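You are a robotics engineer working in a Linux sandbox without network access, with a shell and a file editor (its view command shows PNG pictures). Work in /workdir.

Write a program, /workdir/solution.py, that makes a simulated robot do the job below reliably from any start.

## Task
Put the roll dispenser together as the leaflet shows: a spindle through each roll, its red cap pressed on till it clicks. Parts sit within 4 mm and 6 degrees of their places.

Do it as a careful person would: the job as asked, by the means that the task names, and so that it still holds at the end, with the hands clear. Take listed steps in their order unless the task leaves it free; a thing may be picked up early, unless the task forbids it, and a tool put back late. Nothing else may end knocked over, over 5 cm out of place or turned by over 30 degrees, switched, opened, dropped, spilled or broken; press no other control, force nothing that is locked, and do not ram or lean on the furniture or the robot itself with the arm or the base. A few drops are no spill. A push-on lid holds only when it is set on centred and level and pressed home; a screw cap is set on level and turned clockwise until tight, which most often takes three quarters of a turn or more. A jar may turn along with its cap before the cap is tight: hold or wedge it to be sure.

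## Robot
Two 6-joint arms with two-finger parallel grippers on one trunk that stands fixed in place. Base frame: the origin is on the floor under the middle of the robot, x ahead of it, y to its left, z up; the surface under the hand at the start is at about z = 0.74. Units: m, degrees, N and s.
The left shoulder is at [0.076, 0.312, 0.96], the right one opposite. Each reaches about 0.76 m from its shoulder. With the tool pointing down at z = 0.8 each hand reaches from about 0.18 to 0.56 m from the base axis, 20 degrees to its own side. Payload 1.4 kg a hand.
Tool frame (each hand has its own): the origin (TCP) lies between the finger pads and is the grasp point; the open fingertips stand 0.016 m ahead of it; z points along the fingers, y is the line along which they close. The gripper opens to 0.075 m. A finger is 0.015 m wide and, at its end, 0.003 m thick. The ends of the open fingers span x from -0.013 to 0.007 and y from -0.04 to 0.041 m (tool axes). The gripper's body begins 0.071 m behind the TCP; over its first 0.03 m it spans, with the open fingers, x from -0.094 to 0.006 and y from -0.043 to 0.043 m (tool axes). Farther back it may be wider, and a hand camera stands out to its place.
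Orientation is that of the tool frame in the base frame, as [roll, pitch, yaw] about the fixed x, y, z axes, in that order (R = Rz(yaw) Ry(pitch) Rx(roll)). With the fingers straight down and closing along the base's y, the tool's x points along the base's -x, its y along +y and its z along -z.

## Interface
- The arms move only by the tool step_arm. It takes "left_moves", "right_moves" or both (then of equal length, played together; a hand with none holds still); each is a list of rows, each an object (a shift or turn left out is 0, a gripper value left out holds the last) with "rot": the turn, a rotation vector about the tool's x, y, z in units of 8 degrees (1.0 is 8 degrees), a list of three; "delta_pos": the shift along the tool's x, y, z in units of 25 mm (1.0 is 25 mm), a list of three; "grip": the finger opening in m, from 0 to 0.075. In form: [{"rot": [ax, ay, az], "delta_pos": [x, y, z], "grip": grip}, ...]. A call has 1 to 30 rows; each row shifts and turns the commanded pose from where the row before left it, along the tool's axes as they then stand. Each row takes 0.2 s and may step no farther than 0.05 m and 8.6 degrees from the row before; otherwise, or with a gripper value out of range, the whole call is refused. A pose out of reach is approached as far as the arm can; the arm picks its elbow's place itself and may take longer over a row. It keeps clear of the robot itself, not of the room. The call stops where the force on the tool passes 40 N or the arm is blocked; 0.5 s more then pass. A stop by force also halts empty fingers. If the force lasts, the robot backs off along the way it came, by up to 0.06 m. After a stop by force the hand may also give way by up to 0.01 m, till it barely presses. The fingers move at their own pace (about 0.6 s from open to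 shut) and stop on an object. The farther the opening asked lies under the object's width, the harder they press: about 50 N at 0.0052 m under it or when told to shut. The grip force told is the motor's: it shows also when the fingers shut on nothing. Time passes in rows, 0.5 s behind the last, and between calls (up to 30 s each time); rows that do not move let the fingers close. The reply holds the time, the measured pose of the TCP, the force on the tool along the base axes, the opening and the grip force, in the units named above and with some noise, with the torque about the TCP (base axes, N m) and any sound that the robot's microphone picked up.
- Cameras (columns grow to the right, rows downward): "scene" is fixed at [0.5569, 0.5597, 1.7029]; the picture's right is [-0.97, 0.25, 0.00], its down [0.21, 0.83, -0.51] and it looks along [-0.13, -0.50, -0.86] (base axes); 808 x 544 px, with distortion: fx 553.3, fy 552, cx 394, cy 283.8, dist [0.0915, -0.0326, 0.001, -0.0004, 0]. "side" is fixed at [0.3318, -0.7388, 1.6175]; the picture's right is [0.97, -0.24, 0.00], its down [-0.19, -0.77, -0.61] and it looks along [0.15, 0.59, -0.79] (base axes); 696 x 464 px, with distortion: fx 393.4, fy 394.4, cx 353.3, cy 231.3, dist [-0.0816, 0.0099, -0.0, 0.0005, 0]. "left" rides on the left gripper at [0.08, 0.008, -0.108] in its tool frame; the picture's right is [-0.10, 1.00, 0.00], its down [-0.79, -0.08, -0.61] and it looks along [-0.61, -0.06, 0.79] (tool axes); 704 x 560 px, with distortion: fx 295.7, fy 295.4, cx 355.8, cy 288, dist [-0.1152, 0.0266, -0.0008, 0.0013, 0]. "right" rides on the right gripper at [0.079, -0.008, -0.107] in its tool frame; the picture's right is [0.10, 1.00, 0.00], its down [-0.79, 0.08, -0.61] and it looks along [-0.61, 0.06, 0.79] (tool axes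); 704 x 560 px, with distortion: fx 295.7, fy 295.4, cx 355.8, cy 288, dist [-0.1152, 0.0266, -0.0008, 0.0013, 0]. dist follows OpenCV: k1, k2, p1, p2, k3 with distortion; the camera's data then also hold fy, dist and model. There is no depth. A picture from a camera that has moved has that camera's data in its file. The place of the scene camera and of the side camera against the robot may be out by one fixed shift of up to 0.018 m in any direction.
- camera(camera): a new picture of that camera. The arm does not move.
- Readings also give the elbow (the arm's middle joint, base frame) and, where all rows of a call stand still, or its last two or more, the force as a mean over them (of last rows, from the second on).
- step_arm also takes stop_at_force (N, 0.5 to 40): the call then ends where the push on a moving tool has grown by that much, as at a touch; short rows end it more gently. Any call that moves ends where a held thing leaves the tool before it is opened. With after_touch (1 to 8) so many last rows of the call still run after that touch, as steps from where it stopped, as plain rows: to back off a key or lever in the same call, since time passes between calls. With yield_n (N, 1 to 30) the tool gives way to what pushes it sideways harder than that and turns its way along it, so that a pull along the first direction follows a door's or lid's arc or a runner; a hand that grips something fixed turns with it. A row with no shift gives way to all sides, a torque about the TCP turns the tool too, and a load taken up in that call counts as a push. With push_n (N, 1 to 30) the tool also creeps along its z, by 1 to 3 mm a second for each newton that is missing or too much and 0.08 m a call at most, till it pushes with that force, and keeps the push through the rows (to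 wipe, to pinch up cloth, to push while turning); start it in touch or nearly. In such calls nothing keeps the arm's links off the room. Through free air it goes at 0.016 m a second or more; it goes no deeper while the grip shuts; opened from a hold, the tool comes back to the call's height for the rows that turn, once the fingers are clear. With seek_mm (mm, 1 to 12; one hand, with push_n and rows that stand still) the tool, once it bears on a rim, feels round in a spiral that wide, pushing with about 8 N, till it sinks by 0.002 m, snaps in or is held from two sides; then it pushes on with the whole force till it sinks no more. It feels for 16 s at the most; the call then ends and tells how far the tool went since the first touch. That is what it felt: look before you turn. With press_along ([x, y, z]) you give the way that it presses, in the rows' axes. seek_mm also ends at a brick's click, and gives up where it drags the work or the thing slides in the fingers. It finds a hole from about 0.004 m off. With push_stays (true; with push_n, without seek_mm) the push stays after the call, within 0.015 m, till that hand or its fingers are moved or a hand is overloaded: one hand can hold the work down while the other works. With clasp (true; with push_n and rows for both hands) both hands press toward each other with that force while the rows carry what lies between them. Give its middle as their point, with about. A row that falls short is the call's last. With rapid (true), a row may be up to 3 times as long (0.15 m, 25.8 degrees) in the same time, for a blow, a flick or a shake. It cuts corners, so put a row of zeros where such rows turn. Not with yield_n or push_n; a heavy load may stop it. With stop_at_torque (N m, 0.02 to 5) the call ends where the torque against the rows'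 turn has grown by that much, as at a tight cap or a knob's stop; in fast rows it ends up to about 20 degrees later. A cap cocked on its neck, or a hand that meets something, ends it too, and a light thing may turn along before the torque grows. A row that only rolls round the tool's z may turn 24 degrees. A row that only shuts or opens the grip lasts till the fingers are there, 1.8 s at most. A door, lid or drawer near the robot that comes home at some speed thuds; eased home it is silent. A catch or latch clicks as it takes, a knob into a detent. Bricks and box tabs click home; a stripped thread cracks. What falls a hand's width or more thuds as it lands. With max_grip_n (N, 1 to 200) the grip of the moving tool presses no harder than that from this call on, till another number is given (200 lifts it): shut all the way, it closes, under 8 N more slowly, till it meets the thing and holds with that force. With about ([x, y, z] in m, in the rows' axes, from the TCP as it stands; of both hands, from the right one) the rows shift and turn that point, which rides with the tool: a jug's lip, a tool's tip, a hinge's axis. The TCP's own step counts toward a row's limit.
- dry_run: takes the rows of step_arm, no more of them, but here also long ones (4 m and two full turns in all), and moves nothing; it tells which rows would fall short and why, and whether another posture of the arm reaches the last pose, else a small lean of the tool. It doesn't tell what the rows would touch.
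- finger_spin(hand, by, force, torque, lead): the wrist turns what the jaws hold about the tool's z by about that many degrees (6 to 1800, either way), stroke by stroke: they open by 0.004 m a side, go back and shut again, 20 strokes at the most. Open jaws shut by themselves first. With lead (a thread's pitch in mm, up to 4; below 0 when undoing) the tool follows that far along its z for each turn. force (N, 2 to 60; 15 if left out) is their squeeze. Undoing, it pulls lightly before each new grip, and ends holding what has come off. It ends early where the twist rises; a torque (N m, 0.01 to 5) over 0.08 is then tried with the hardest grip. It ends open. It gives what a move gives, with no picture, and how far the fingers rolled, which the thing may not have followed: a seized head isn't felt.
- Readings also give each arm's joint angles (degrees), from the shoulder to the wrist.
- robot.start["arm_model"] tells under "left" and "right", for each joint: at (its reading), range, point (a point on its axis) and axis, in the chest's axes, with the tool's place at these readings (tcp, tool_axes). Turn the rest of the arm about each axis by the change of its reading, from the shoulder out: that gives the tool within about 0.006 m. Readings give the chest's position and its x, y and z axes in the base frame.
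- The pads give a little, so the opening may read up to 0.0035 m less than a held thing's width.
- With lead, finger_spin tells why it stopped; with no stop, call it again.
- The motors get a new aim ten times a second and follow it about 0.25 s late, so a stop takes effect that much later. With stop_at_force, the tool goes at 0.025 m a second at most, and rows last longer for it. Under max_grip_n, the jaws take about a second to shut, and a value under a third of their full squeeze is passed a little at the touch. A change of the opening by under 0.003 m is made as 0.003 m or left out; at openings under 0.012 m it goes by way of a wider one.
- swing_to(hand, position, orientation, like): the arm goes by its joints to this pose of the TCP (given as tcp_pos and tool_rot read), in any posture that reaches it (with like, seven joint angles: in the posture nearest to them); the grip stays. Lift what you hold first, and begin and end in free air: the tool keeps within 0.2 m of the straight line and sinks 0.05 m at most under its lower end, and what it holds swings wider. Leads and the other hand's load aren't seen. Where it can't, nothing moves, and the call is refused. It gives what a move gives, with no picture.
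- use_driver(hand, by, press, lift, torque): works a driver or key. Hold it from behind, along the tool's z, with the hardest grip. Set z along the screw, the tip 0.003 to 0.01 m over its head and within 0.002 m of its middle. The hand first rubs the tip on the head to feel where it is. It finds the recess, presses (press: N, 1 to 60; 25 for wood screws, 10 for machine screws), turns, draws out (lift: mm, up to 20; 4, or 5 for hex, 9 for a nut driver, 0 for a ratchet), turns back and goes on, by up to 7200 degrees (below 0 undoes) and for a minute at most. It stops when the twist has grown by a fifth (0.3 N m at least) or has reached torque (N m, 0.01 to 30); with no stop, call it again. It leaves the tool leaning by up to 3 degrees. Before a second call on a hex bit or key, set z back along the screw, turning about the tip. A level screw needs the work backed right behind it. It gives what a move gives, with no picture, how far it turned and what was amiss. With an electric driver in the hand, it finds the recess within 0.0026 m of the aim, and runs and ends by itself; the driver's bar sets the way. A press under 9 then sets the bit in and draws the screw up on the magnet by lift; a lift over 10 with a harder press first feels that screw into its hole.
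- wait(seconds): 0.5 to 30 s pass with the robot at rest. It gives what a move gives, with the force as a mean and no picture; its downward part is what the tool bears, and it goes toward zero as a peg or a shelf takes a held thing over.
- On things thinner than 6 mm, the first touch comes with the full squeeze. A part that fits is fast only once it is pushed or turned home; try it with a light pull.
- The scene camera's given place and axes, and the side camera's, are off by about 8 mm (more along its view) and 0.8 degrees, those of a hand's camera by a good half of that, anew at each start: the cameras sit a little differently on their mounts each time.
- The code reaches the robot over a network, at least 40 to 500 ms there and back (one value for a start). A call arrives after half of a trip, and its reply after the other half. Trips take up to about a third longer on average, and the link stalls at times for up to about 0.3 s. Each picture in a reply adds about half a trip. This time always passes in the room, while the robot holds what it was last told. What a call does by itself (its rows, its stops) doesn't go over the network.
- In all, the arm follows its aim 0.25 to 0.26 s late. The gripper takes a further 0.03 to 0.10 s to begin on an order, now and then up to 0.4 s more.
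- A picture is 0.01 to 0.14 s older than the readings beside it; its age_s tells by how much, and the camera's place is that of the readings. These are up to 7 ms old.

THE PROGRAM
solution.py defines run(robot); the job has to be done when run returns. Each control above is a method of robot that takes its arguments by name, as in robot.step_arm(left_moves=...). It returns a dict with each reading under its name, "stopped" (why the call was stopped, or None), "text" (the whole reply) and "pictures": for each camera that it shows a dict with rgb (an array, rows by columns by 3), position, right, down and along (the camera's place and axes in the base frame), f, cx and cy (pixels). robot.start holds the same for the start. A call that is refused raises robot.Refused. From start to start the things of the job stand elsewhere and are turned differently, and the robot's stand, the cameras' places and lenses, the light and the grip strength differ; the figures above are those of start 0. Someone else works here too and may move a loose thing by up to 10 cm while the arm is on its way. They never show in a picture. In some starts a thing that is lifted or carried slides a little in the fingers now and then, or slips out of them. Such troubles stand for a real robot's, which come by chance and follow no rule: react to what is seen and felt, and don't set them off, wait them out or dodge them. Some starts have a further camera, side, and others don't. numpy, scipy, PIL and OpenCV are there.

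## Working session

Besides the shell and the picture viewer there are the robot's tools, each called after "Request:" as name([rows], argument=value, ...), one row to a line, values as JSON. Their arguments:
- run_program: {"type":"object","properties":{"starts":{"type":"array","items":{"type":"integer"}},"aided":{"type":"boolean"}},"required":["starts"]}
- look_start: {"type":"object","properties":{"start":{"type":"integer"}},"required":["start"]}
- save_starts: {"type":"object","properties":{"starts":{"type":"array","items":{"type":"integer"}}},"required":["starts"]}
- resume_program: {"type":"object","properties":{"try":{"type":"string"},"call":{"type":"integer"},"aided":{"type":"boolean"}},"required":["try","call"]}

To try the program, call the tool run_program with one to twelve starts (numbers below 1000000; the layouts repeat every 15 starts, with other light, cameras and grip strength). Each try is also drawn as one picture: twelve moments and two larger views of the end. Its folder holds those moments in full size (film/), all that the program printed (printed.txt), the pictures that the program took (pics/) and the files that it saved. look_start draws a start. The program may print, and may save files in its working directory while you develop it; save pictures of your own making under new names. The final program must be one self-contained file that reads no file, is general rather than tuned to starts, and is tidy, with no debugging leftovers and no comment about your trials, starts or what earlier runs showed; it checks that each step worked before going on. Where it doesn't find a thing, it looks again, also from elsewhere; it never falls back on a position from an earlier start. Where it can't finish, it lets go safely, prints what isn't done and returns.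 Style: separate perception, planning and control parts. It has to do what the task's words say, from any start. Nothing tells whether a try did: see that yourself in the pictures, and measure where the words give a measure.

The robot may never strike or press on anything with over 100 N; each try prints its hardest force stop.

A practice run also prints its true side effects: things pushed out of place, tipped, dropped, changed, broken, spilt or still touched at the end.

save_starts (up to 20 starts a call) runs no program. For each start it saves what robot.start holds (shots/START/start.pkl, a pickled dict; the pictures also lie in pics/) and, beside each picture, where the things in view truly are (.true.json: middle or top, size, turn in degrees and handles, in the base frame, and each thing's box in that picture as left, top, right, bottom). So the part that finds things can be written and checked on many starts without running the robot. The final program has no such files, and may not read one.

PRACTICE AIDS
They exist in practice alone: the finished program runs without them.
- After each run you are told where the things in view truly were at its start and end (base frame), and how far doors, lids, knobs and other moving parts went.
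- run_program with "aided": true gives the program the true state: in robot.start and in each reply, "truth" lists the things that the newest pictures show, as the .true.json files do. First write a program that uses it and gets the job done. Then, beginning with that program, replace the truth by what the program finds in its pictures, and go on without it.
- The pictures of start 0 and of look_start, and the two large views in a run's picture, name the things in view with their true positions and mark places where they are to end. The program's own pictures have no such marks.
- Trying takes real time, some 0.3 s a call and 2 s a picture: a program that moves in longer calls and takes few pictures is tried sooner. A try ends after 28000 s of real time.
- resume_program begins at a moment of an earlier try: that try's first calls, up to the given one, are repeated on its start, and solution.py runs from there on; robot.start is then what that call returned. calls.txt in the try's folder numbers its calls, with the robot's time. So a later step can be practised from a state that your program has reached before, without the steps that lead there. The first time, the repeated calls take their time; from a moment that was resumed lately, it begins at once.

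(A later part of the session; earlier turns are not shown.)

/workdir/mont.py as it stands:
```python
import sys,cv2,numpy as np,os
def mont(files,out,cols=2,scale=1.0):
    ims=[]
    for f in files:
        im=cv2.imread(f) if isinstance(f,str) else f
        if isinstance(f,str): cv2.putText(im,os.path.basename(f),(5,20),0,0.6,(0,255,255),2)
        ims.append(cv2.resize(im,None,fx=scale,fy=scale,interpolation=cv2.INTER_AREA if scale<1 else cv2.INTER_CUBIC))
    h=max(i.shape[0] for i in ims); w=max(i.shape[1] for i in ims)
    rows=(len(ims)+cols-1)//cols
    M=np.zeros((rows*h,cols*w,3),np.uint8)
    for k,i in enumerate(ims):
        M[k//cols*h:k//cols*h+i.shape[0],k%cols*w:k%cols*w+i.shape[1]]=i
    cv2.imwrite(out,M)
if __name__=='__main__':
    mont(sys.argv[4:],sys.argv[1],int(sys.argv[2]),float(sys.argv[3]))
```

```bash
cd /workdir && cat src/f_eyes.py src/g_plan.py src/h_arms.py
```

```text
# ======================================================================================
# Perception: finding and following the things
# ======================================================================================
def stances(name):
    """The ways a thing can lie on the table, as its pose over the origin, the usual one first."""
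    if name in SPINDLES:
        return [pose((0, 0, TABLE + 0.021)), pose((0, 0, TABLE + 0.010), turn(EY * -1.8 * DEG))]
    height = 0.022 if name in ROLLS else 0.0137 if name in CAPS else 0.011 if name == 'bar' else 0.0
    return [pose((0, 0, TABLE + height))]


def lying(shift, yaw):
    """Covariance of a thing on the table whose place (mm) and turn (degrees) are uncertain."""
    return spread((shift, shift, 0.4), (0.15, 0.15, yaw))


class Sweep:
    """Searches the whole table, as one picture shows it, for a shape's colours."""
    STEP = 0.004
    XS, YS = np.arange(0.0, 1.05, STEP), np.arange(-1.1, 1.1, STEP)
    GRID = np.stack(np.meshgrid(XS, YS, [0.0], indexing='ij'), -1).reshape(-1, 3)
    SPOTS = np.flatnonzero((GRID[:, 0] > 0.14) & (GRID[:, 0] < 0.86) & (np.abs(GRID[:, 1]) < 0.95))

    def __init__(self, view, camera):
        self.view, self.to_camera, self.pixels = view, inverse(camera), {}

    def layer(self, height, colour):
        """A plan of the colour at this height: 0.5 where it shows, -0.5 where not, 0 where hidden."""
        height = round(height / 0.006) * 0.006
        if height not in self.pixels:
            self.pixels[height] = self.view.index(self.view.project(apply(self.to_camera, self.GRID + EZ * height)))
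        return ((self.view.colours[colour] - 0.5) * self.view.open)[self.pixels[height]]

    def offsets(self, points, yaw):
        cells = np.round(points @ turn(EZ * yaw).T / self.STEP).astype(int)
        return cells[:, 0] * len(self.YS) + cells[:, 1]

    @staticmethod
    def mean(layer, spots, offsets):
        return layer.take(spots + offsets[:, None], mode='clip').mean(0)

    def candidates(self, shape, stance, period, count=6):
        patches = [(apply(stance, points), colour) for points, colour in shape.patches]
        layers = [self.layer(points[:, 2].mean(), colour) for points, colour in patches]
        corners = apply(stance, np.vstack(shape.corners))
        low, high, main = corners.min(0) - 0.007, corners.max(0) + 0.007, patches[0][1]
        shares = lattice(*[np.linspace(0, 1, 7)] * 2, [0])
        ring = low + shares[(shares[:, :2] % 1 == 0).any(1)] * (high - low)
        around = np.minimum(self.layer(TABLE, main), self.layer(min(high[2] - 0.007, TABLE + 0.05), main))
        size = (high - low)[:2]
        stride = 2 if size.min() > 0.05 else 1
        spots = self.SPOTS[(self.SPOTS % len(self.YS) % stride == 0) & (self.SPOTS // len(self.YS) % stride == 0)]
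        found = []
        for yaw in np.arange(0, period, np.clip(0.6 * size.min() / size.max(), 4 * DEG, 10 * DEG)):
            offsets = [self.offsets(points, yaw) for points, _ in patches]
            left = spots
            for pair in offsets[0][[[1, -2], [2, -1]]]:
                left = left[self.mean(layers[0], left, pair) > 0.1]
            inside = np.mean([self.mean(layer, left, o) for layer, o in zip(layers, offsets)], 0)
            score = inside - self.mean(around, left, self.offsets(ring, yaw))
            found += [(score[k], left[k], yaw) for k in np.argsort(-score)[:30] if score[k] > 0.5]
        chosen = []
        for score, spot, yaw in sorted(found, reverse=True):
            if len(chosen) < count and all(norm(self.GRID[spot] - p) > max(0.025, 0.4 * size.min()) for p, _ in chosen):
                chosen.append((self.GRID[spot], yaw))
        return [flat_pose(*p, yaw) @ stance for p, yaw in chosen]


class Eyes:
    """Brings each new picture into the belief."""

    def __init__(self, belief):
        self.belief = belief
        self.given_mount, self.table_tone, self.calibrated = {}, {}, set()

    def see(self, name, picture, tool=None):
        """Follows the known things, searches for the others, and returns those that it saw."""
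        belief, camera = self.belief, f'camera {name}'
        axes = np.c_[picture['right'], picture['down'], picture['along']]
        given = pose(picture['position'], Rotation.from_matrix(axes).as_matrix())
        if name not in HANDS:
            if not belief.knows(camera):
                belief.put(camera, None, given, spread(10, 0.8))
        elif name in self.given_mount:
            belief.set_reading(name, given @ inverse(self.given_mount[name]))
        else:
            self.given_mount[name] = inverse(tool) @ given
            belief.put(camera, name, self.given_mount[name], spread(4.5, 0.4))
        view = View(picture, self.table_tone.get(name))
        self.table_tone[name] = view.table_tone
        if name in HANDS and name not in self.calibrated and not belief.children(name):
            self.calibrate(name, view)
        self.cover_robot(view, camera)
        seen = set()
        for may_have_moved in (False, True):
            for thing in belief.known():
                if thing not in seen and belief.knows(thing) and self.follow(thing, view, camera, may_have_moved):
                    seen.add(thing)
        sweep = Sweep(view, belief.pose(camera))
        for thing in THINGS:
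            if thing not in belief.parent and self.search(thing, sweep, camera):
                seen.add(thing)
        return seen

    def calibrate(self, hand, view):
        belief, camera = self.belief, f'camera {hand}'
        sighting = Fitter(view, FingerEdges(belief.opening[hand])).fit(*belief.expected(hand, camera), spread(0.3, 0.3))
        if sighting and sighting.matched > 0.7:
            belief.learn(hand, camera, sighting)
            self.calibrated.add(hand)

    def cover_robot(self, view, camera):
        belief = self.belief
        to_camera = inverse(belief.pose(camera))
        for hand in HANDS:
            own = camera == f'camera {hand}'
            for corners in belief.gripper(hand).corners[:-1 if own else None]:
                points = np.vstack([corners, (corners[:, None] + corners).reshape(-1, 3) / 2])
                view.cover(apply(to_camera @ belief.pose(hand), points))
            if not own:
                centres, radii = belief.balls(hand)
                balls = apply(to_camera, centres[:, None] + radii[:, None, None] * unit(lattice(*[(-1, 0, 1)] * 3)))
                for pair in zip(balls, balls[1:]):
                    view.cover(np.vstack(pair))

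    def fitter(self, thing, view, camera):
        belief = self.belief
        to_camera = inverse(belief.pose(camera))
        others = [(belief.shapes[name], to_camera @ belief.pose(name)) for name in belief.known() if name != thing]
        return Fitter(view, belief.shapes[thing], others)

    def follow(self, thing, view, camera, may_have_moved):
        belief = self.belief
        expected, cov = belief.expected(thing, camera)
        shape = belief.shapes[thing]
        probes = view.project(apply(expected, np.vstack([points for points, _ in shape.patches])))
        if not view.shows(probes).any() and belief.parent[thing] not in HANDS:
            return False
        play = np.zeros((6, 6))
        if may_have_moved:
            play = lying(8, 5) if belief.parent[thing] is None else spread(2.5, 1.5)
            axes = twist_turn((inverse(belief.pose(camera)) @ belief.pose(belief.parent[thing]))[:3, :3])
            cov = cov + axes @ play @ axes.T
        fitter = self.fitter(thing, view, camera)
        sighting = fitter.fit(expected, cov, self.floor(thing))
        self.note(thing, camera, may_have_moved, sighting)
        if not self.believable(sighting, strict=may_have_moved or np.sqrt(np.trace(cov[:3, :3])) > 0.01):
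            if may_have_moved and self.is_gone(thing, fitter, *belief.expected(thing, camera)):
                belief.forget(thing)
            return False
        belief.loosen(thing, play)
        if belief.surprise(thing, camera, sighting) > 22:
            belief.loosen(thing, -play)
            return False
        belief.learn(thing, camera, sighting)
        return True

    def note(self, *args):
        pass

    @staticmethod
    def believable(sighting, strict):
        if sighting is None or sighting.coloured < (0.35 if sighting.matched > 0.8 else 0.55):
            return False
        if strict:
            return sighting.matched > 0.64 and sighting.count >= 30 and sighting.share > 0.4
        return sighting.matched > 0.5 and sighting.count >= 20

    @staticmethod
    def floor(thing):
        """The least error of a sighting; the leaflet's sheet is only roughly known."""
        return spread(6, 1.5) if thing == 'leaflet' else spread(0.25, 0.1)

    def is_gone(self, thing, fitter, expected, cov):
        """Whether its place lies in plain view and doesn't show its colour."""
        view = fitter.view
        if np.sqrt(np.trace(cov[:3, :3])) > 0.02 or self.belief.parent[thing] is not None:
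            return False
        points, colour = fitter.shape.patches[0]
        points = apply(expected, points)
        plain = view.shows(view.project(points))
        for shape, other in fitter.others:
            plain &= ~shape.hides(apply(inverse(other), points), inverse(other)[:3, 3], 3 * MM)
        return plain.mean() > 0.4 and view.suits(view.project(points[plain]), colour).mean() < 0.6

    def search(self, thing, sweep, camera):
        belief, view, shape = self.belief, sweep.view, self.belief.shapes[thing]
        fitter, found = self.fitter(thing, view, camera), []
        period = 2 * np.pi if thing in (*SPINDLES, 'leaflet') else np.pi
        quarters = 4 if thing in ('frame', *CAPS) else 1
        for place in (T for stance in stances(thing) for T in sweep.candidates(shape, stance, period)):
            for quarter in range(0 if self.is_taken(thing, place) else quarters):
                T = nudged(place, np.r_[0, 0, 0, EZ * quarter * np.pi / 2])
                belief.put(thing, None, T, lying(8, 20 if thing in CAPS else 5))
                sighting = fitter.fit(*self.around(thing, camera), self.floor(thing))
                self.note(thing, camera, 'search', sighting)
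                if self.believable(sighting, True) and not self.is_taken(thing, belief.pose(camera) @ sighting.pose):
                    found.append((sighting, T))
            if found:
                break
        belief.forget(thing)
        if found:
            sighting, T = max(found, key=lambda entry: entry[0].evidence)
            seen = belief.pose(camera) @ sighting.pose
            belief.put(thing, None, nudged(T, twist_between(T, seen) * (1, 1, 0, 0, 0, 1)), lying(60, 30))
            belief.learn(thing, camera, sighting)
        return bool(found)

    def around(self, thing, camera):
        """The pose to fit a candidate from: its place in the picture is known, its tilt and distance less so."""
        belief = self.belief
        expected, cov = belief.expected(thing, camera)
        ray = unit(expected[:3, 3])
        across = np.c_[np.eye(3) - np.outer(ray, ray), np.zeros((3, 3))]
        cov = cov - cov @ across.T @ np.linalg.solve(across @ cov @ across.T + np.eye(3) * 0.008 ** 2, across @ cov)
        return expected, cov

    def is_taken(self, thing, T):
        belief, shape = self.belief, self.belief.shapes[thing]
        points = apply(T, shape.patches[0][0])
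        return any((belief.shapes[name].distance(apply(inverse(belief.pose(name)), points)) < 0.006).mean() > 0.4
                   for name in belief.known() if name not in ('rest', thing))


# ======================================================================================
# Planning: clearance and ways through the air
# ======================================================================================
FAR = 0.03


@functools.lru_cache(maxsize=None)
def hand_skin():
    """Points on the shut hand, the way that each goes as it opens, and the margin that each keeps."""
    shape = gripper_shape(20)
    fine, coarse = shape.skin(5 * MM), shape.skin(16 * MM)
    points = np.vstack([fine[fine[:, 2] > -0.025], coarse[coarse[:, 2] <= -0.025]])
    points = np.vstack([points[shape.distance(points) > -1 * MM], WRIST_IN_TOOL])
    way = np.outer(np.sign(points[:, 1]) * (points[:, 2] > -0.06), EY / 2)
    return points - 0.02 * way, way, np.r_[0.007 * ramp(-points[:-1, 2], 0.0, 0.07), 0.055]


@functools.lru_cache(maxsize=None)
def thing_skin(shape):
    return shape.skin(0.016 if min(shape.high - shape.low) > 0.05 else 0.01)


class Space:
    """The table, the known things and the other arm, as obstacles for one hand."""

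    def __init__(self, belief, hand, skip=(), other_arm=True):
        self.belief, self.hand = belief, hand
        solids = [(belief.shapes[name], belief.pose(name), 0.015 if name == 'leaflet' else 0.0)
                  for name in belief.known() if name not in skip and belief.parent[name] != hand]
        self.balls = belief.balls(OTHER[hand]) if other_arm else None
        if other_arm:
            solids.append((belief.gripper(OTHER[hand]), belief.pose(OTHER[hand]), 0.008))
        self.solids = [(shape, inverse(T), margin) for shape, T, margin in solids]
        boxes = np.reshape([apply(T, lattice(*zip(s.low - margin, s.high + margin))) for s, T, margin in solids], (-1, 8, 3))
        self.lows, self.highs = boxes.min(1), boxes.max(1)

    def gaps(self, poses, points, margins=0.0, table=1.0, far=FAR):
        """For each pose, how far its points stay from everything (far at most); table scales the height."""
        poses = np.reshape(poses, (-1, 4, 4))
        world = poses[:, :3, :3] @ points.T + poses[:, :3, 3:]
        margins = np.broadcast_to(margins, len(points))
        gaps = np.minimum((world[:, 2] - TABLE - margins).min(1) * table, far)
        low, high = world - margins - far, world + margins + far
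        overlap = (low.min((0, 2)) < self.highs) & (high.max((0, 2)) > self.lows)
        for k in np.flatnonzero(overlap.all(1)):
            shape, back, margin = self.solids[k]
            near = ((low < self.highs[k, :, None]) & (high > self.lows[k, :, None])).all(1) & (gaps[:, None] > 0)
            which, point = np.nonzero(near)
            if len(which):
                np.minimum.at(gaps, which, shape.distance(apply(back, world[which, :, point])) - margins[point] - margin)
        if self.balls:
            centres, radii = self.balls
            for k in np.flatnonzero(norm(np.clip(centres, low.min((0, 2)), high.max((0, 2))) - centres, axis=1) < radii):
                gaps = np.minimum(gaps, (norm(world - centres[k, :, None], axis=1) - margins).min(1) - radii[k] - 0.01)
        return gaps

    def hand_gaps(self, tools, opening, table=1.0, far=FAR):
        points, way, margins = hand_skin()
        return self.gaps(tools, points + opening * way, margins, table, far)

    def moving_gaps(self, tools, opening):
        """The same for the hand together with what it holds."""
        gaps = self.hand_gaps(tools, opening)
        for load in self.belief.children(self.hand):
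            places = np.asarray(tools) @ self.belief.local[load]
            gaps = np.minimum(gaps, self.gaps(places, thing_skin(self.belief.shapes[load])))
        return gaps


def joint_line(a, b, step=4 * DEG):
    return np.linspace(a, b, int(np.abs((b - a) * (1.3, 1.3, 1, 1, 1, 0.7)).max() / step) + 2)[1:]


def plan_way(belief, hand, goal, opening):
    """Joint angles to go through toward the goal, over the things; None if there is no clear way."""
    space, start = Space(belief, hand), belief.joints(hand)

    def gaps(joints):
        return space.moving_gaps([belief.tool_at(hand, q) for q in joints], opening)

    def raised(q, angle):
        q = q + np.array([0, -1.2, 0.2, 1, 0, 0]) * angle * DEG
        q[3] = min(q[3], JOINT_HIGH[3] - 3 * DEG + belief.local[f'joints {hand}'][3])
        return q
    ends, best = gaps([start, goal]), (-np.inf, None)
    for up, down in sorted(itertools.product((0, 6, 14, 26), repeat=2), key=sum):
        corners = [start] + [raised(q, angle) for q, angle in ((start, up), (goal, down)) if angle] + [goal]
        way = np.vstack([joint_line(a, b) for a, b in zip(corners, corners[1:])])
        steps = np.arange(len(way))
        needed = np.minimum(np.minimum(ends[0] + 2 * MM * steps, ends[1] + 2 * MM * steps[::-1]) - 3 * MM, 0.025)
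        found = gaps(way)
        if (found >= needed).all():
            return corners[1:]
        if (found >= np.minimum(needed, 0.008)).all() and (found - needed).min() > best[0]:
            best = (found - needed).min(), corners[1:]
    return best[1]


# ======================================================================================
# Planning: grasps
# ======================================================================================
def grasp_pose(along, pitch, flip, depth):
    """The tool in the frame of a long thing that it takes from above; the pitch leans it toward +x."""
    R = turn(EY * pitch) @ turn(EZ * np.pi * flip) @ TOOL_DOWN
    return pose(EX * along - R[:, 2] * depth, R)


def backed(tool, distance):
    """The tool drawn back along its fingers."""
    return tool @ pose(EZ * -distance)


HOVER = 0.065
# One end of a transfer: its choices, each a row of poses of the thing (the first is where the fingers
# close or open), what each choice costs, the fingers' opening, and what may be touched.
Station = namedtuple('Station', 'places costs opening skip')
Choice = namedtuple('Choice', 'cost hand grasp picks')


def tools_at(station, grasps):
    """Tool poses by grasp, choice and step; the last two steps lead away along the fingers."""
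    tools = station.places @ np.reshape(grasps, (-1, 1, 1, 4, 4))
    return np.concatenate([tools, backed(tools[:, :, :1], 0.03), backed(tools[:, :, :1], HOVER)], 2)


def reach_costs(belief, hand, tools):
    room = belief.joints_for(hand, tools)[1].min(-1)
    return np.where(room > 2 * DEG, 2 * ramp(room, 10 * DEG, 2 * DEG) ** 2, np.inf)


def cheapest(space, station, tools, costs, limit=np.inf):
    """The cost and number of the station's best choice, with its clearance counted in."""
    best, order = (np.inf, None), np.argsort(costs)
    for batch in np.split(order, range(6, len(order), 6)):
        batch = batch[costs[batch] < min(limit, best[0] - 0.5)]
        if not len(batch):
            break
        gaps = space.hand_gaps(tools[batch, 0], station.opening, 2.5, 0.008)
        for k, gap in sorted(zip(batch, gaps), key=lambda entry: costs[entry[0]] + narrowness(entry[1])):
            if costs[k] + narrowness(gap) < min(limit, best[0]):
                gap = min(gap, space.hand_gaps(tools[k, 1:], station.opening, 2.5, 0.008).min())
                best = min(best, (costs[k] + narrowness(gap), k), key=lambda entry: entry[0])
    return best


def narrowness(gap):
    return 3 * ramp(gap, 6.5 * MM, 1.5 * MM) ** 2 if gap > 1.5 * MM else np.inf


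def choose_grasp(belief, hands, grasps, grasp_costs, stations, other_arm=False, enough=8):
    """The hand, the grasp and the choice at each station that cost the least together, or None."""
    entries, best = [], Choice(np.inf, None, None, None)
    tools = [tools_at(station, grasps) for station in stations]
    for hand in hands:
        costs = [station.costs + reach_costs(belief, hand, T) for station, T in zip(stations, tools)]
        spaces = [Space(belief, hand, station.skip, other_arm) for station in stations]
        bounds = grasp_costs + sum(c.min(1) for c in costs)
        entries += [(bounds[g], g, hand, costs, spaces) for g in np.flatnonzero(np.isfinite(bounds))]
    for total, g, hand, costs, spaces in sorted(entries, key=lambda entry: entry[0])[:80]:
        enough -= best.hand is not None
        if total >= best.cost - 0.1 or enough < 0:
            break
        picks = []
        for station, T, c, space in zip(stations, tools, costs, spaces):
            if total < best.cost:
                total -= c[g].min()
                cost, k = cheapest(space, station, T[g], c[g], best.cost - total)
                total, picks = total + cost, picks + [k]
        if total < best.cost:
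            best = Choice(total, hand, grasps[g], picks)
    return best if best.hand else None


def grasps_of(alongs, pitches, depth, along_cost, pitch_cost, flips=(0, 1)):
    """All grasps of these places (mm) and pitches (degrees), and their costs."""
    table = lattice(alongs, pitches, flips)
    grasps = np.array([grasp_pose(along * MM, pitch * DEG, flip, depth) for along, pitch, flip in table])
    return grasps, along_cost(table[:, 0]) + pitch_cost(table[:, 1])


def round_station(rows, opening, skip, leans=range(-42, 43, 7), lifts=(0,), lean_unit=30):
    """A station for a round thing: any of these rows of poses, taken from any side, if need be a little high."""
    table = lattice(range(len(rows)), leans, lifts)
    places = [shifted(np.array(rows[int(k)]) @ spun(EX * lean * DEG), EZ * lift * MM) for k, lean, lift in table]
    return Station(np.array(places), (table[:, 1] / lean_unit) ** 2 + (table[:, 2] / 4) ** 2, opening, skip)


def upright_grasp(local):
    """The tool as seen from the round thing in it, rolled about the thing's axis till it stands above."""
    grasp = inverse(local)
    return spun(EX * -np.arctan2(grasp[1, 2], -grasp[2, 2])) @ grasp
# ======================================================================================
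# Control
# ======================================================================================
class Trouble(Exception):
    """A step didn't work; the message says what was seen or felt."""


class Arms:
    """Moves the tools to where they truly are to be, and keeps the belief's readings fresh.

    The joints are springs: under a load, each motor's aim leads its joint by some angle.
    """
    ROW_TIME, ROW_TURN, ROW_SHIFT = 0.2, 8 * DEG, 0.025

    def __init__(self, robot, belief):
        self.robot, self.belief = robot, belief
        self.take(robot.start)
        self.aim = dict(belief.read_joints)

    def take(self, reply):
        self.reply = reply
        for hand in HANDS:
            self.belief.set_reading(hand, self.reading(hand))
            self.belief.opening[hand] = reply[f'{hand}_width']

    def reading(self, hand):
        R = Rotation.from_euler('xyz', self.reply[f'{hand}_tool_rot'], degrees=True).as_matrix()
        return pose(self.reply[f'{hand}_tcp_pos'], R)

    def lead(self, hand):
        return self.aim[hand] - self.belief.read_joints[hand]

    def aims(self, hand, joints, speed, lead=None):
        """The motors' aims, row by row, that go through these true joint angles and end with this lead."""
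        way = np.vstack([self.belief.joints(hand), *joints]) - self.belief.local[f'joints {hand}']
        way = np.vstack([way[0], *(joint_line(a, b, 2 * DEG) for a, b in zip(way, way[1:]))])
        way += np.linspace(self.lead(hand), self.lead(hand) if lead is None else lead, len(way))
        way = np.clip(way, JOINT_LOW + (0, 0, ELBOW_KINK, 0, 0, 0), JOINT_HIGH)
        poses = [chain(q)[0] for q in way]
        twists = np.array([twist_between(a, b) for a, b in zip(poses, poses[1:])])
        shares = np.maximum(norm(twists[:, :3], axis=1) / (speed * self.ROW_TIME),
                            norm(twists[:, 3:], axis=1) / (self.ROW_TURN * min(1, speed / 0.15)))
        clock = np.r_[0, np.cumsum(shares + 1e-9)]
        ticks = np.linspace(0, clock[-1], int(clock[-1]) + 2)[1:]
        return list(np.transpose([np.interp(ticks, clock, q) for q in way.T]))

    def rows(self, hand, aims):
        poses = [chain(q)[0] for q in [self.aim[hand], *aims]]
        steps = [inverse(a) @ b for a, b in zip(poses, poses[1:])]
        return [{'rot': list(turn_vector(step[:3, :3]) / self.ROW_TURN),
                 'delta_pos': list(step[:3, 3] / self.ROW_SHIFT)} for step in steps]

    def play(self, aims, grips=None, **options):
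        """Moves one hand or both through their aims; returns why they were stopped, if they were."""
        count = max(map(len, aims.values()))
        aims = {hand: own + own[-1:] * (count - len(own)) for hand, own in aims.items()}
        for first in range(0, count, 30):
            moves = {f'{hand}_moves': self.rows(hand, own[first:first + 30]) for hand, own in aims.items()}
            for hand, opening in (grips or {}).items():
                moves[f'{hand}_moves'][0]['grip'] = opening
            self.take(self.robot.step_arm(**moves, **options))
            for hand, own in aims.items():
                self.aim[hand] = self.belief.read_joints[hand] if self.reply['stopped'] else own[:first + 30][-1]
            if self.reply['stopped']:
                break
        return self.reply['stopped']

    def joints_for(self, hand, tools):
        joints, room = self.belief.joints_for(hand, tools)
        if np.min(room) < -1.5 * DEG:
            raise Trouble(f'the {hand} hand cannot reach there')
        return joints

    def travel(self, hand, tool, opening=None, speed=0.22):
        """Goes through the air to the tool's pose, over whatever stands in the way."""
        way = plan_way(self.belief, hand, self.joints_for(hand, tool), max(self.belief.opening[hand], opening or 0))
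        if way is None:
            raise Trouble(f'the {hand} hand has no clear way')
        empty = not self.belief.children(hand)
        if self.play({hand: self.aims(hand, way, speed, np.zeros(6) if empty else None)}, opening and {hand: opening}):
            raise Trouble(f'the {hand} hand was stopped on its way: {self.reply["stopped"]}')
        if empty and np.abs(self.lead(hand)).max() > 1.2 * DEG:
            self.aim[hand] = self.belief.read_joints[hand]

    def line(self, hand, *tools, speed=0.08, lead=None, **options):
        """Goes along straight lines through the poses."""
        corners = [self.belief.pose(hand), *tools]
        poses = [T for a, b in zip(corners, corners[1:]) for T in line_of_poses(a, b, 0.01)]
        return self.play({hand: self.aims(hand, self.joints_for(hand, poses), speed, lead)}, **options)

    def miss(self, hand, tool, points=((0, 0, 0),)):
        """How far the worst of these points of the tool's frame is from where the pose would have it."""
        return norm(apply(self.belief.pose(hand), points) - apply(tool, points), axis=1).max()

    def settle(self, hand, tool, tolerance=1.5 * MM, points=((0, 0, 0),)):
        """Works off what the soft joints fall short by."""
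        for _ in range(3):
            if self.miss(hand, tool, points) > tolerance:
                self.line(hand, tool)

    def grip(self, hand, opening, force=200):
        self.play({hand: [self.aim[hand]]}, {hand: opening}, max_grip_n=force)
        return self.belief.opening[hand]
```

```bash
cd /workdir && cat src/x_dev.py src/x_e1.py src/x_e3.py dev.py build.py
```

```text
import pickle, time, os
np.set_printoptions(precision=1, suppress=True, linewidth=200)
TW = np.array([MM]*3+[DEG]*3)
KIND={'dispenser frame':['frame'],'spindle rest':['rest'],'food bag refill':['green roll'],'cling film refill':['white roll'],'baking paper refill':['brown roll'],'guide bar':['bar'],'spindle':list(SPINDLES),'end cap':list(CAPS)}
class Recorder:
    def __init__(self, robot):
        self.robot, self.start, self.Refused, self.calls = robot, robot.start, robot.Refused, 0
        self.file = open('log.pkl', 'wb'); pickle.dump(('start', {}, robot.start), self.file); self.truth = robot.start.get('truth')
    def __getattr__(self, name):
        def call(**kw):
            r = getattr(self.robot, name)(**kw); self.calls += 1
            pickle.dump((name, kw, r), self.file); self.file.flush()
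            if name == 'camera': self.truth = r.get('truth')
            return r
        return call
def compare(B, TR, names=THINGS):
    out = []
    for n in names:
        if not B.knows(n): out.append(n+':-'); continue
        T = B.pose(n); c = [t for t in TR or [] if n in KIND.get(t['name'], [])]
        if not c: continue
        t = min(c, key=lambda t: norm(t['centre'][:2]-T[:2, 3])); yaw = t['yaw']-(90 if n in SPINDLES+CAPS else 0)
        d = (apply(T, (0, 0, .029 if n == 'frame' else .012 if n == 'rest' else 0))-t['centre'])/MM
        out.append('%s:%d,%d,%d/%d' % (n.replace('spindle ', 's').replace(' roll', '').replace('ap ', ''), *d.round(), wrap(heading(T)/DEG-yaw, 180 if n in ROLLS+('bar', 'rest') else 360)))
    return ' '.join(out)
class Lab:
    def __init__(self, robot, saved=None):
        self.robot = Recorder(robot)
        self.B = Belief(); self.E = Eyes(self.B)
        if saved:
            b, e, *aim = pickle.load(open(saved, 'rb')); self.B.__dict__.update(b); self.E.__dict__.update(e)
        self.A = Arms(self.robot, self.B)
        if saved and aim: self.A.aim = aim[0]
    def state(self):
        return {k: v for k, v in self.B.__dict__.items() if k != 'shapes'}, {k: v for k, v in self.E.__dict__.items() if k != 'belief'}, self.A.aim
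    def save(self, tag):
        pickle.dump(self.state(), open(tag+'.pkl', 'wb'))
        print('SAVED', tag, 'after call', self.robot.calls, 't', self.A.reply['time'])
    def begin(self):
        for c in ('scene', 'side', 'right', 'left'):
            self.E.see(c, self.robot.start['pictures'][c], self.A.reading(c) if c in HANDS else None)
        print('start', compare(self.B, self.robot.truth))
    def look(self, c, names=None):
        p = self.robot.camera(camera=c)['pictures'][c]
        pickle.dump(self.state(), open('pre%d.pkl' % self.robot.calls, 'wb'))
        seen = self.E.see(c, p, self.A.reading(c) if c in HANDS else None)
        print('  look', c, self.robot.calls, compare(self.B, self.robot.truth, names or sorted(seen)), '' if names is None else [n for n in names if n not in seen] or '')
        return seen
    def true(self, *kinds):
        for t in self.robot.truth or []:
            if any(k in t['name'] for k in kinds): print('    true', t['name'], t['centre'], t['yaw'], t['tilt'], t['foot_top_z'])
    def say(self, tag, h, goal=None):
        r = self.A.reply
        print(tag, h, 't%.1f' % r['time'], 'F', r[h+'_wrist_force'], 'M', r[h+'_ft_torque'], 'w%.1f' % (r[h+'_width']/MM), r[h+'_finger_force'], '' if goal is None else twist_between(goal, self.B.pose(h))/TW, r['stopped'] or '', *[(k, r[k]) for k in r if not k.startswith(('left_', 'right_', 'chest')) and 'joints allow' not in k and k not in ('time', 'text', 'stopped', 'pictures', 'truth', 'arm_model')])
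def run(robot):
    L = Lab(robot); B, A = L.B, L.A
    L.begin()
    for h in HANDS:
        s = SIDE[h]
        for p, R in (((0.36, 0.36*s, 0.95), tool_turn(0, 10*DEG)), ((0.40, 0.12*s, 0.93), tool_turn(-25*s*DEG, 20*DEG, 50*s*DEG))):
            if h == 'left' and p[1] < .2: A.travel('right', pose((0.27, -0.4, 0.97), TOOL_DOWN))
            A.travel(h, pose(p, R)); L.look(h)
        if h == 'left': A.travel(h, pose((0.27, 0.4, 0.97), TOOL_DOWN))
    L.save('survey')
    h = 'right'
    G = pose((.109, -0.003, .040), turn(EZ*np.pi/2)) @ grasp_pose(0, -25*DEG, 0, 0)
    A.travel(h, backed(B.pose('frame') @ G, .07), 0.03); L.look(h)
    A.line(h, backed(B.pose('frame') @ G, .045)); A.settle(h, backed(B.pose('frame') @ G, .045)); L.look(h)
    T = B.pose('frame') @ G
    A.line(h, T, speed=.05); L.say('down', h, T); A.settle(h, T); L.say('settled', h, T)
    L.save('atframe')
    A.grip(h, 0.0); L.say('shut', h, T)
    B.hang('frame', h, spread(1.5, 2))
    A.line(h, shifted(T, EZ*.03), speed=.04); L.say('lift', h, shifted(T, EZ*.03))
    L.look('scene', ['frame']); L.true('frame')
    A.line(h, shifted(T, EZ*.06), speed=.04); L.say('lift', h, shifted(T, EZ*.06))
    L.look(h, ['frame']); L.true('frame'); L.look('side', ['frame'])
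    print('frame in hand', twist_between(inverse(G), B.local['frame'])/TW)
    T = flat_pose(.41, .03, TABLE, -90*DEG) @ G
    A.line(h, shifted(T, EZ*.06)); L.say('over', h, shifted(T, EZ*.06)); L.look(h, ['frame']); L.true('frame')
    A.line(h, T, speed=.04); L.say('put', h, T)
    A.grip(h, .03); L.say('open', h, T)
    F = B.pose('frame'); B.put('frame', None, flat_pose(*F[:2, 3], TABLE, heading(F)), lying(4, 3))
    A.line(h, backed(T, .08)); L.look(h); L.true('frame')
    L.save('moved')
PARK = {h: pose((0.27, 0.42*SIDE[h], 0.97), TOOL_DOWN) for h in HANDS}
HALF = spun(EZ*np.pi)
def grabbed(B, name, h, cov):
    T = inverse(B.pose(h)) @ B.pose(name)
    x = unit(T[:3, 0]*(1, 0, 1)); y = EY*np.sign(T[1, 1])
    B.put(name, h, pose(T[:3, 3]*(1, 0, 1), np.c_[x, y, np.cross(x, y)]), cov)
def roll_ends(B, k):
    S = B.pose('frame') @ pose((0, CRADLES[k], AXIS_HEIGHT))
    return round_station([[T, shifted(T, EZ*.055)] for T in (shifted(S, EZ*.002), shifted(S @ HALF, EZ*.002))], .053, (ROLLS[k],))
def do_roll(L, k):
    B, A = L.B, L.A; n = ROLLS[k]
    G, C = grasps_of(range(-60, 61, 15), range(-45, 46, 9), .008, lambda a: (a/30)**2, lambda p: (p/30)**2)
    def pick_end(): return round_station([[levelled(B.pose(n))]], .058, (n,), lifts=(0, 3, 6, 9))
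    t = time.time(); ch = choose_grasp(B, HANDS, G, C, [pick_end(), roll_ends(B, k)])
    h = ch.hand; g = ch.grasp
    print(n, h, 'cost %.1f' % ch.cost, g[:3, 3]/MM, g[:3, 2], ch.picks, 'plan %.1fs' % (time.time()-t))
    T = pick_end().places[ch.picks[0], 0] @ g
    A.travel(h, backed(T, HOVER), .058); L.look(h, [n])
    T = pick_end().places[ch.picks[0], 0] @ g
    A.line(h, backed(T, .03), T); L.say('down', h, T); A.settle(h, T, 2*MM)
    A.grip(h, 0, 20); L.say('shut', h, T)
    grabbed(B, n, h, spread((1.5, .5, 1.5), (1, 2, .7))); before = B.local[n]
    A.line(h, shifted(backed(T, .03), EZ*.04)); L.say('lift', h); print('   lead', A.lead(h)/DEG)
    L.look(h, [n]); print('   in hand', twist_between(before, B.local[n])/TW); L.true('refill')
    def place():
        g = upright_grasp(B.local[n]); end = roll_ends(B, k)
        ch = choose_grasp(B, [h], g[None], np.zeros(1), [end], True)
        return end.places[ch.picks[0]] @ g
    P = place()
    A.travel(h, P[1]); L.look(h, [n, 'frame'])
    P = place()
    A.line(h, shifted(P[0], EZ*.05)); A.settle(h, shifted(P[0], EZ*.05)); L.say('over', h, shifted(P[0], EZ*.05))
    A.line(h, shifted(P[0], EZ*.008), speed=.05); L.say('near', h, shifted(P[0], EZ*.008))
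    A.line(h, shifted(P[0], EZ*-.002), speed=.05); L.say('in', h, P[0])
    A.grip(h, .053); L.say('open', h, P[0])
    B.put(n, 'frame', pose((0, CRADLES[k], AXIS_HEIGHT)), spread((3, 1, 1), .7))
    A.line(h, backed(P[0], .03), backed(P[0], .08), lead=np.zeros(6)); L.look(h, [n, 'frame']); L.true('refill', 'frame')
    print('   in frame', twist_between(pose((0, CRADLES[k], AXIS_HEIGHT)), B.local[n])/TW)
    return h

K = np.array([200, 200, 200, 11, 11, 11.])
def spindle_at(B, k, s, dz): return B.pose('frame') @ pose((s+.133, CRADLES[k], .0355+dz))
def observer(B): return B.pose('frame') @ pose((-0.09, 0.0, 0.19)) @ HALF @ grasp_pose(0, 38*DEG, 1, 0)
def where(B, n): return inverse(B.pose('frame')) @ B.pose(n)
def tipsay(B, n, k):
    T = where(B, n); print('    tip', (apply(T, (-.133, 0, 0))-(0, CRADLES[k], .0355))/MM, 'knob', (apply(T, (.111, 0, 0))-(0, CRADLES[k], .0355))/MM, 'roll', (B.local[ROLLS[k]][:3, 3]-(0, CRADLES[k], .0355))/MM)
def do_spindle(L, n, k, pitch, many):
    B, A = L.B, L.A; h = 'right'
    g = grasp_pose(.122+pitch*.0001, pitch*DEG, 0, .005)
    A.travel(h, backed(levelled(B.pose(n)) @ g, HOVER), .044); L.look(h, [n])
    T = levelled(B.pose(n)) @ g
    A.line(h, backed(T, .03), T); L.say('down', h, T); A.settle(h, T, 1.5*MM)
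    A.grip(h, 0); L.say('shut', h, T)
    grabbed(B, n, h, spread((1.5, .5, 1.5), (1, 1, .7))); before = B.local[n]
    B.loosen(n, twist_carry(before[:3, 3]) @ spread(0, (0, 3, 0)) @ twist_carry(before[:3, 3]).T)
    A.line(h, shifted(T, EZ*.06), speed=.05); L.say('lift', h, shifted(T, EZ*.06)); print('   lead', A.lead(h)/DEG)
    L.look(h, [n]); print('   in hand', twist_between(before, B.local[n])/TW); L.true('spindle')
    L.save('hold%d' % k)
    tool = lambda s, dz: spindle_at(B, k, s, dz) @ upright_grasp(B.local[n])
    pts = [(0, 0, 0), apply(B.local[n], (-.133, 0, 0))]
    A.travel(h, tool(.112, .045)); L.look('left', [n, 'frame']); print('   in hand', twist_between(before, B.local[n])/TW); tipsay(B, n, k)
    A.line(h, tool(.109, .030)); A.settle(h, tool(.109, .030), 2*MM, pts); tipsay(B, n, k)
    A.line(h, tool(.108, .010), tool(.106, -.001), speed=.03); L.say('slot', h); tipsay(B, n, k)
    if many: L.look('left', [n, 'frame']); print('   in hand', twist_between(before, B.local[n])/TW); tipsay(B, n, k)
    A.line(h, tool(.09, 0), tool(.07, .001), speed=.03); L.say('enter', h); tipsay(B, n, k); print('   lead', A.lead(h)/DEG)
    A.line(h, tool(-.09, .002), speed=.07); L.say('through', h); tipsay(B, n, k); print('   lead', A.lead(h)/DEG)
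    L.save('through%d' % k)
    A.line(h, tool(-.12, .002), tool(-.131, .001), speed=.03); L.say('home', h); tipsay(B, n, k); print('   lead', A.lead(h)/DEG)
    L.look('left', [n, 'frame', ROLLS[k]]); tipsay(B, n, k); L.true('spindle', 'frame', 'refill')
    T = B.pose(h); A.grip(h, .042); L.say('open', h, T)
    B.put(n, 'frame', pose((where(B, n)[0, 3], CRADLES[k], .0355)), spread((3, 1, 1), .5))
    A.line(h, backed(T, .03), backed(T, .07), lead=np.zeros(6)); L.look(h, [n, 'frame']); tipsay(B, n, k); L.true('spindle')
    L.save('spindle%d' % k)
def jac(B, h, point):
    T, p, a = chain(B.joints(h)); S = B.pose('shoulder '+h)
    return np.cross(a @ S[:3, :3].T, point-apply(S, p))
def do_cap(L, n, sp, k, pitch):
    B, A = L.B, L.A; h = 'left'; o = 'right'
    if B.pose(n)[1, 0] > 0: B.local[n] = B.local[n] @ HALF
    g = grasp_pose(-.002, -pitch*DEG, 1, .006)
    A.travel(h, backed(levelled(B.pose(n)) @ g, .05), .044); L.look(h, [n])
    T = levelled(B.pose(n)) @ g
    A.line(h, backed(T, .025), T, speed=.05); L.say('down', h, T); A.settle(h, T, 1.5*MM)
    A.grip(h, 0); L.say('shut', h, T)
    grabbed(B, n, h, spread((1.5, .5, 1.5), (1, 2, 1.5))); before = B.local[n]
    A.line(h, shifted(T, EZ*.07)); L.look(h, [n]); print('   in hand', twist_between(before, B.local[n])/TW); L.true('cap')
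    Tk = levelled(B.pose(sp)) @ grasp_pose(.1255, pitch*DEG, 0, .005)
    A.travel(o, backed(Tk, .05), .042); A.line(o, Tk); A.settle(o, Tk); A.grip(o, 0); L.say('knob', o, Tk)
    tool = lambda x, dz=0: B.pose('frame') @ pose((x, CRADLES[k], .0355+dz)) @ upright_grasp(B.local[n])
    A.travel(h, tool(-.155, .03)); A.line(h, tool(-.152)); L.look(h, [n, sp, 'frame']); tipsay(B, sp, k)
    A.line(h, tool(-.148), speed=.03); A.settle(h, tool(-.148), 1*MM); L.say('lined', h, tool(-.148))
    L.save('lined%d' % k)
    for x in (-.140, -.133, -.128):
        A.line(h, tool(x), speed=.02); L.say('on', h, tool(x)); print('   lead', A.lead(h)/DEG, 'cap', where(B, n)[:3, 3]/MM)
    L.look(h, [n, sp, 'frame']); L.true('cap')
    L.save('on%d' % k)
    ax = B.pose('frame')[:3, 0]; base = {x: B.read_joints[x].copy() for x in HANDS}; T0 = {x: B.pose(x) for x in HANDS}
    J = {h: jac(B, h, B.pose(n)[:3, 3]) @ ax, o: -jac(B, o, B.pose(o)[:3, 3]) @ ax}
    for F in (5, 10, 15, 20, 25, 30):
        A.play({x: [(A.aim[x]+base[x]+J[x]*F/K)/2, base[x]+J[x]*F/K] for x in HANDS})
        print('F', F, 'cap', where(B, n)[:3, 3]/MM)
        for x in HANDS: L.say('  ', x, T0[x]); print('      lead', A.lead(x)/DEG, 'tau', J[x]*F)
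        if A.reply['stopped'] or 'click' in A.reply['text']: break
    L.look(h, [n, sp, 'frame']); L.true('cap', 'spindle', 'frame')
    A.play({x: list(np.linspace(A.aim[x], B.read_joints[x], 5)[1:]) for x in HANDS})
    for x in HANDS: L.say('relaxed', x, T0[x])
    B.put(n, 'frame', where(B, n), spread(3, 2))
    for x in HANDS:
        T = B.pose(x); A.grip(x, .042); A.line(x, backed(T, .05), lead=np.zeros(6))
    L.look(h, [n, sp, 'frame']); L.true('cap', 'spindle', 'frame', 'refill'); tipsay(B, sp, k); print('cap', where(B, n)[:3, 3]/MM)
    L.save('cap%d' % k)
def run(robot):
    L = Lab(robot, '/workdir/runs/006_start7/roll1.pkl'); B, A = L.B, L.A
    R = B.pose('rest'); R = R if R[1, 0] < 0 else R @ HALF
    for n, y in zip(SPINDLES, (-.06, 0, .06)): B.put(n, None, R @ pose((.011, y, .021)), spread((2, 2, .4), (.1, .1, 1)))
    do_roll(L, 2); L.save('rolls')
    A.travel('left', observer(B), OPEN)
    do_spindle(L, SPINDLES[0], 2, 25, True)
    do_spindle(L, SPINDLES[1], 1, 10, False)
    n = min([c for c in CAPS if B.knows(c)], key=lambda c: B.pose(c)[0, 3])
    do_cap(L, n, SPINDLES[0], 2, 33)
import pickle,json,glob,time,sys,os
for f in sorted(glob.glob('/workdir/src/[a-w]_*.py')): exec(compile(open(f).read(),f,'exec'))
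from mont import mont
np.set_printoptions(precision=2,suppress=True,linewidth=190)
def truth(start):
    T={}
    for f in glob.glob(f'/workdir/shots/{start}/pics/*.true.json'):
        for t in json.load(open(f))['things']:
            if 'centre' in t: T[(t['name'],tuple(t['centre']))]=t
    return [T[k] for k in sorted(T)]
def start_of(s): return pickle.load(open(f'/workdir/shots/{s}/start.pkl','rb'))
TW=np.array([MM]*3+[DEG]*3)
KIND={'dispenser frame':['frame'],'spindle rest':['rest'],'food bag refill':['green roll'],'cling film refill':['white roll'],'baking paper refill':['brown roll'],'guide bar':['bar'],'spindle':list(SPINDLES),'end cap':list(CAPS)}
def read_pose(r,h): return pose(r[h+'_tcp_pos'],Rotation.from_euler('xyz',r[h+'_tool_rot'],degrees=True).as_matrix())
def compare(B,TR):
    out=[]
    for n in THINGS:
        if not B.knows(n): out.append(n+':-'); continue
        T=B.pose(n); c=[t for t in TR if n in KIND.get(t['name'],[])]
        if not c: out.append('%s:(%.3f %.3f %.0f)'%(n,T[0,3],T[1,3],heading(T)/DEG)); continue
        t=min(c,key=lambda t:norm(t['centre'][:2]-T[:2,3])); yaw=t['yaw']-(90 if n in SPINDLES+CAPS else 0)
        out.append('%s:%d/%d'%(n.replace('spindle ','s').replace(' roll','').replace('ap ',''),norm(t['centre'][:2]-T[:2,3])/MM,wrap(heading(T)/DEG-yaw,180 if n in ROLLS+('bar','rest') else 360)))
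    return ' '.join(out)
def drawn(B,E,name,p,z=1,things=None,gain=1):
    v=View(p,E.table_tone.get(name)); cam='camera '+name; E.cover_robot(v,cam); im=np.clip(p['rgb'][:,:,::-1]*float(gain),0,255).astype(np.uint8); e=cv2.morphologyEx(v.open,cv2.MORPH_GRADIENT,np.ones((2,2),np.uint8))>0; im[e]=(0,200,200)
    im=cv2.resize(im,None,fx=z,fy=z,interpolation=cv2.INTER_CUBIC)
    for n in things or B.known():
        F=E.fitter(n,v,cam); T=B.relative(n,cam)[0]; ed=F.visible(T); u=v.project(apply(T,ed.point))
        for a,b in zip(u[v.shows(u)],ed.outward.any(1)[v.shows(u)]): cv2.circle(im,tuple(((a+.5)*z*16-8).astype(int).tolist()),10,(255,0,255) if b else (0,0,255),-1,shift=4)
    return im
def fresh(st,verbose=False):
    B=Belief(); E=Eyes(B)
    if verbose: E.note=lambda t,c,m,s: print('   ',t,c,m,None if s is None else '%d m%.2f c%.2f e%.0f sh%.2f'%s[3:8], '' if s is None or not B.knows(t) else 'surp %.1f'%B.surprise(t,c,s))
    for h in HANDS: B.set_reading(h,read_pose(st,h)); B.opening[h]=st[h+'_width']
    return B,E
def load_log(path):
    f=open(path if path.endswith('.pkl') else glob.glob(f'/workdir/runs/{path}*')[0]+'/log.pkl','rb'); L=[]
    while 1:
        try: L.append(pickle.load(f))
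        except EOFError: return L
def load_state(path):
    B=Belief(); E=Eyes(B); b,e=pickle.load(open(path,'rb'))[:2]; B.__dict__.update(b); E.__dict__.update(e); return B,E
import sys,glob
files=sorted(glob.glob('/workdir/src/[a-w]_*.py'))+['/workdir/src/'+a for a in sys.argv[1:]]
open('/workdir/solution.py','w').write('\n\n'.join(open(f).read().strip('\n')+'\n' for f in files))
compile(open('/workdir/solution.py').read(),'solution.py','exec')
```

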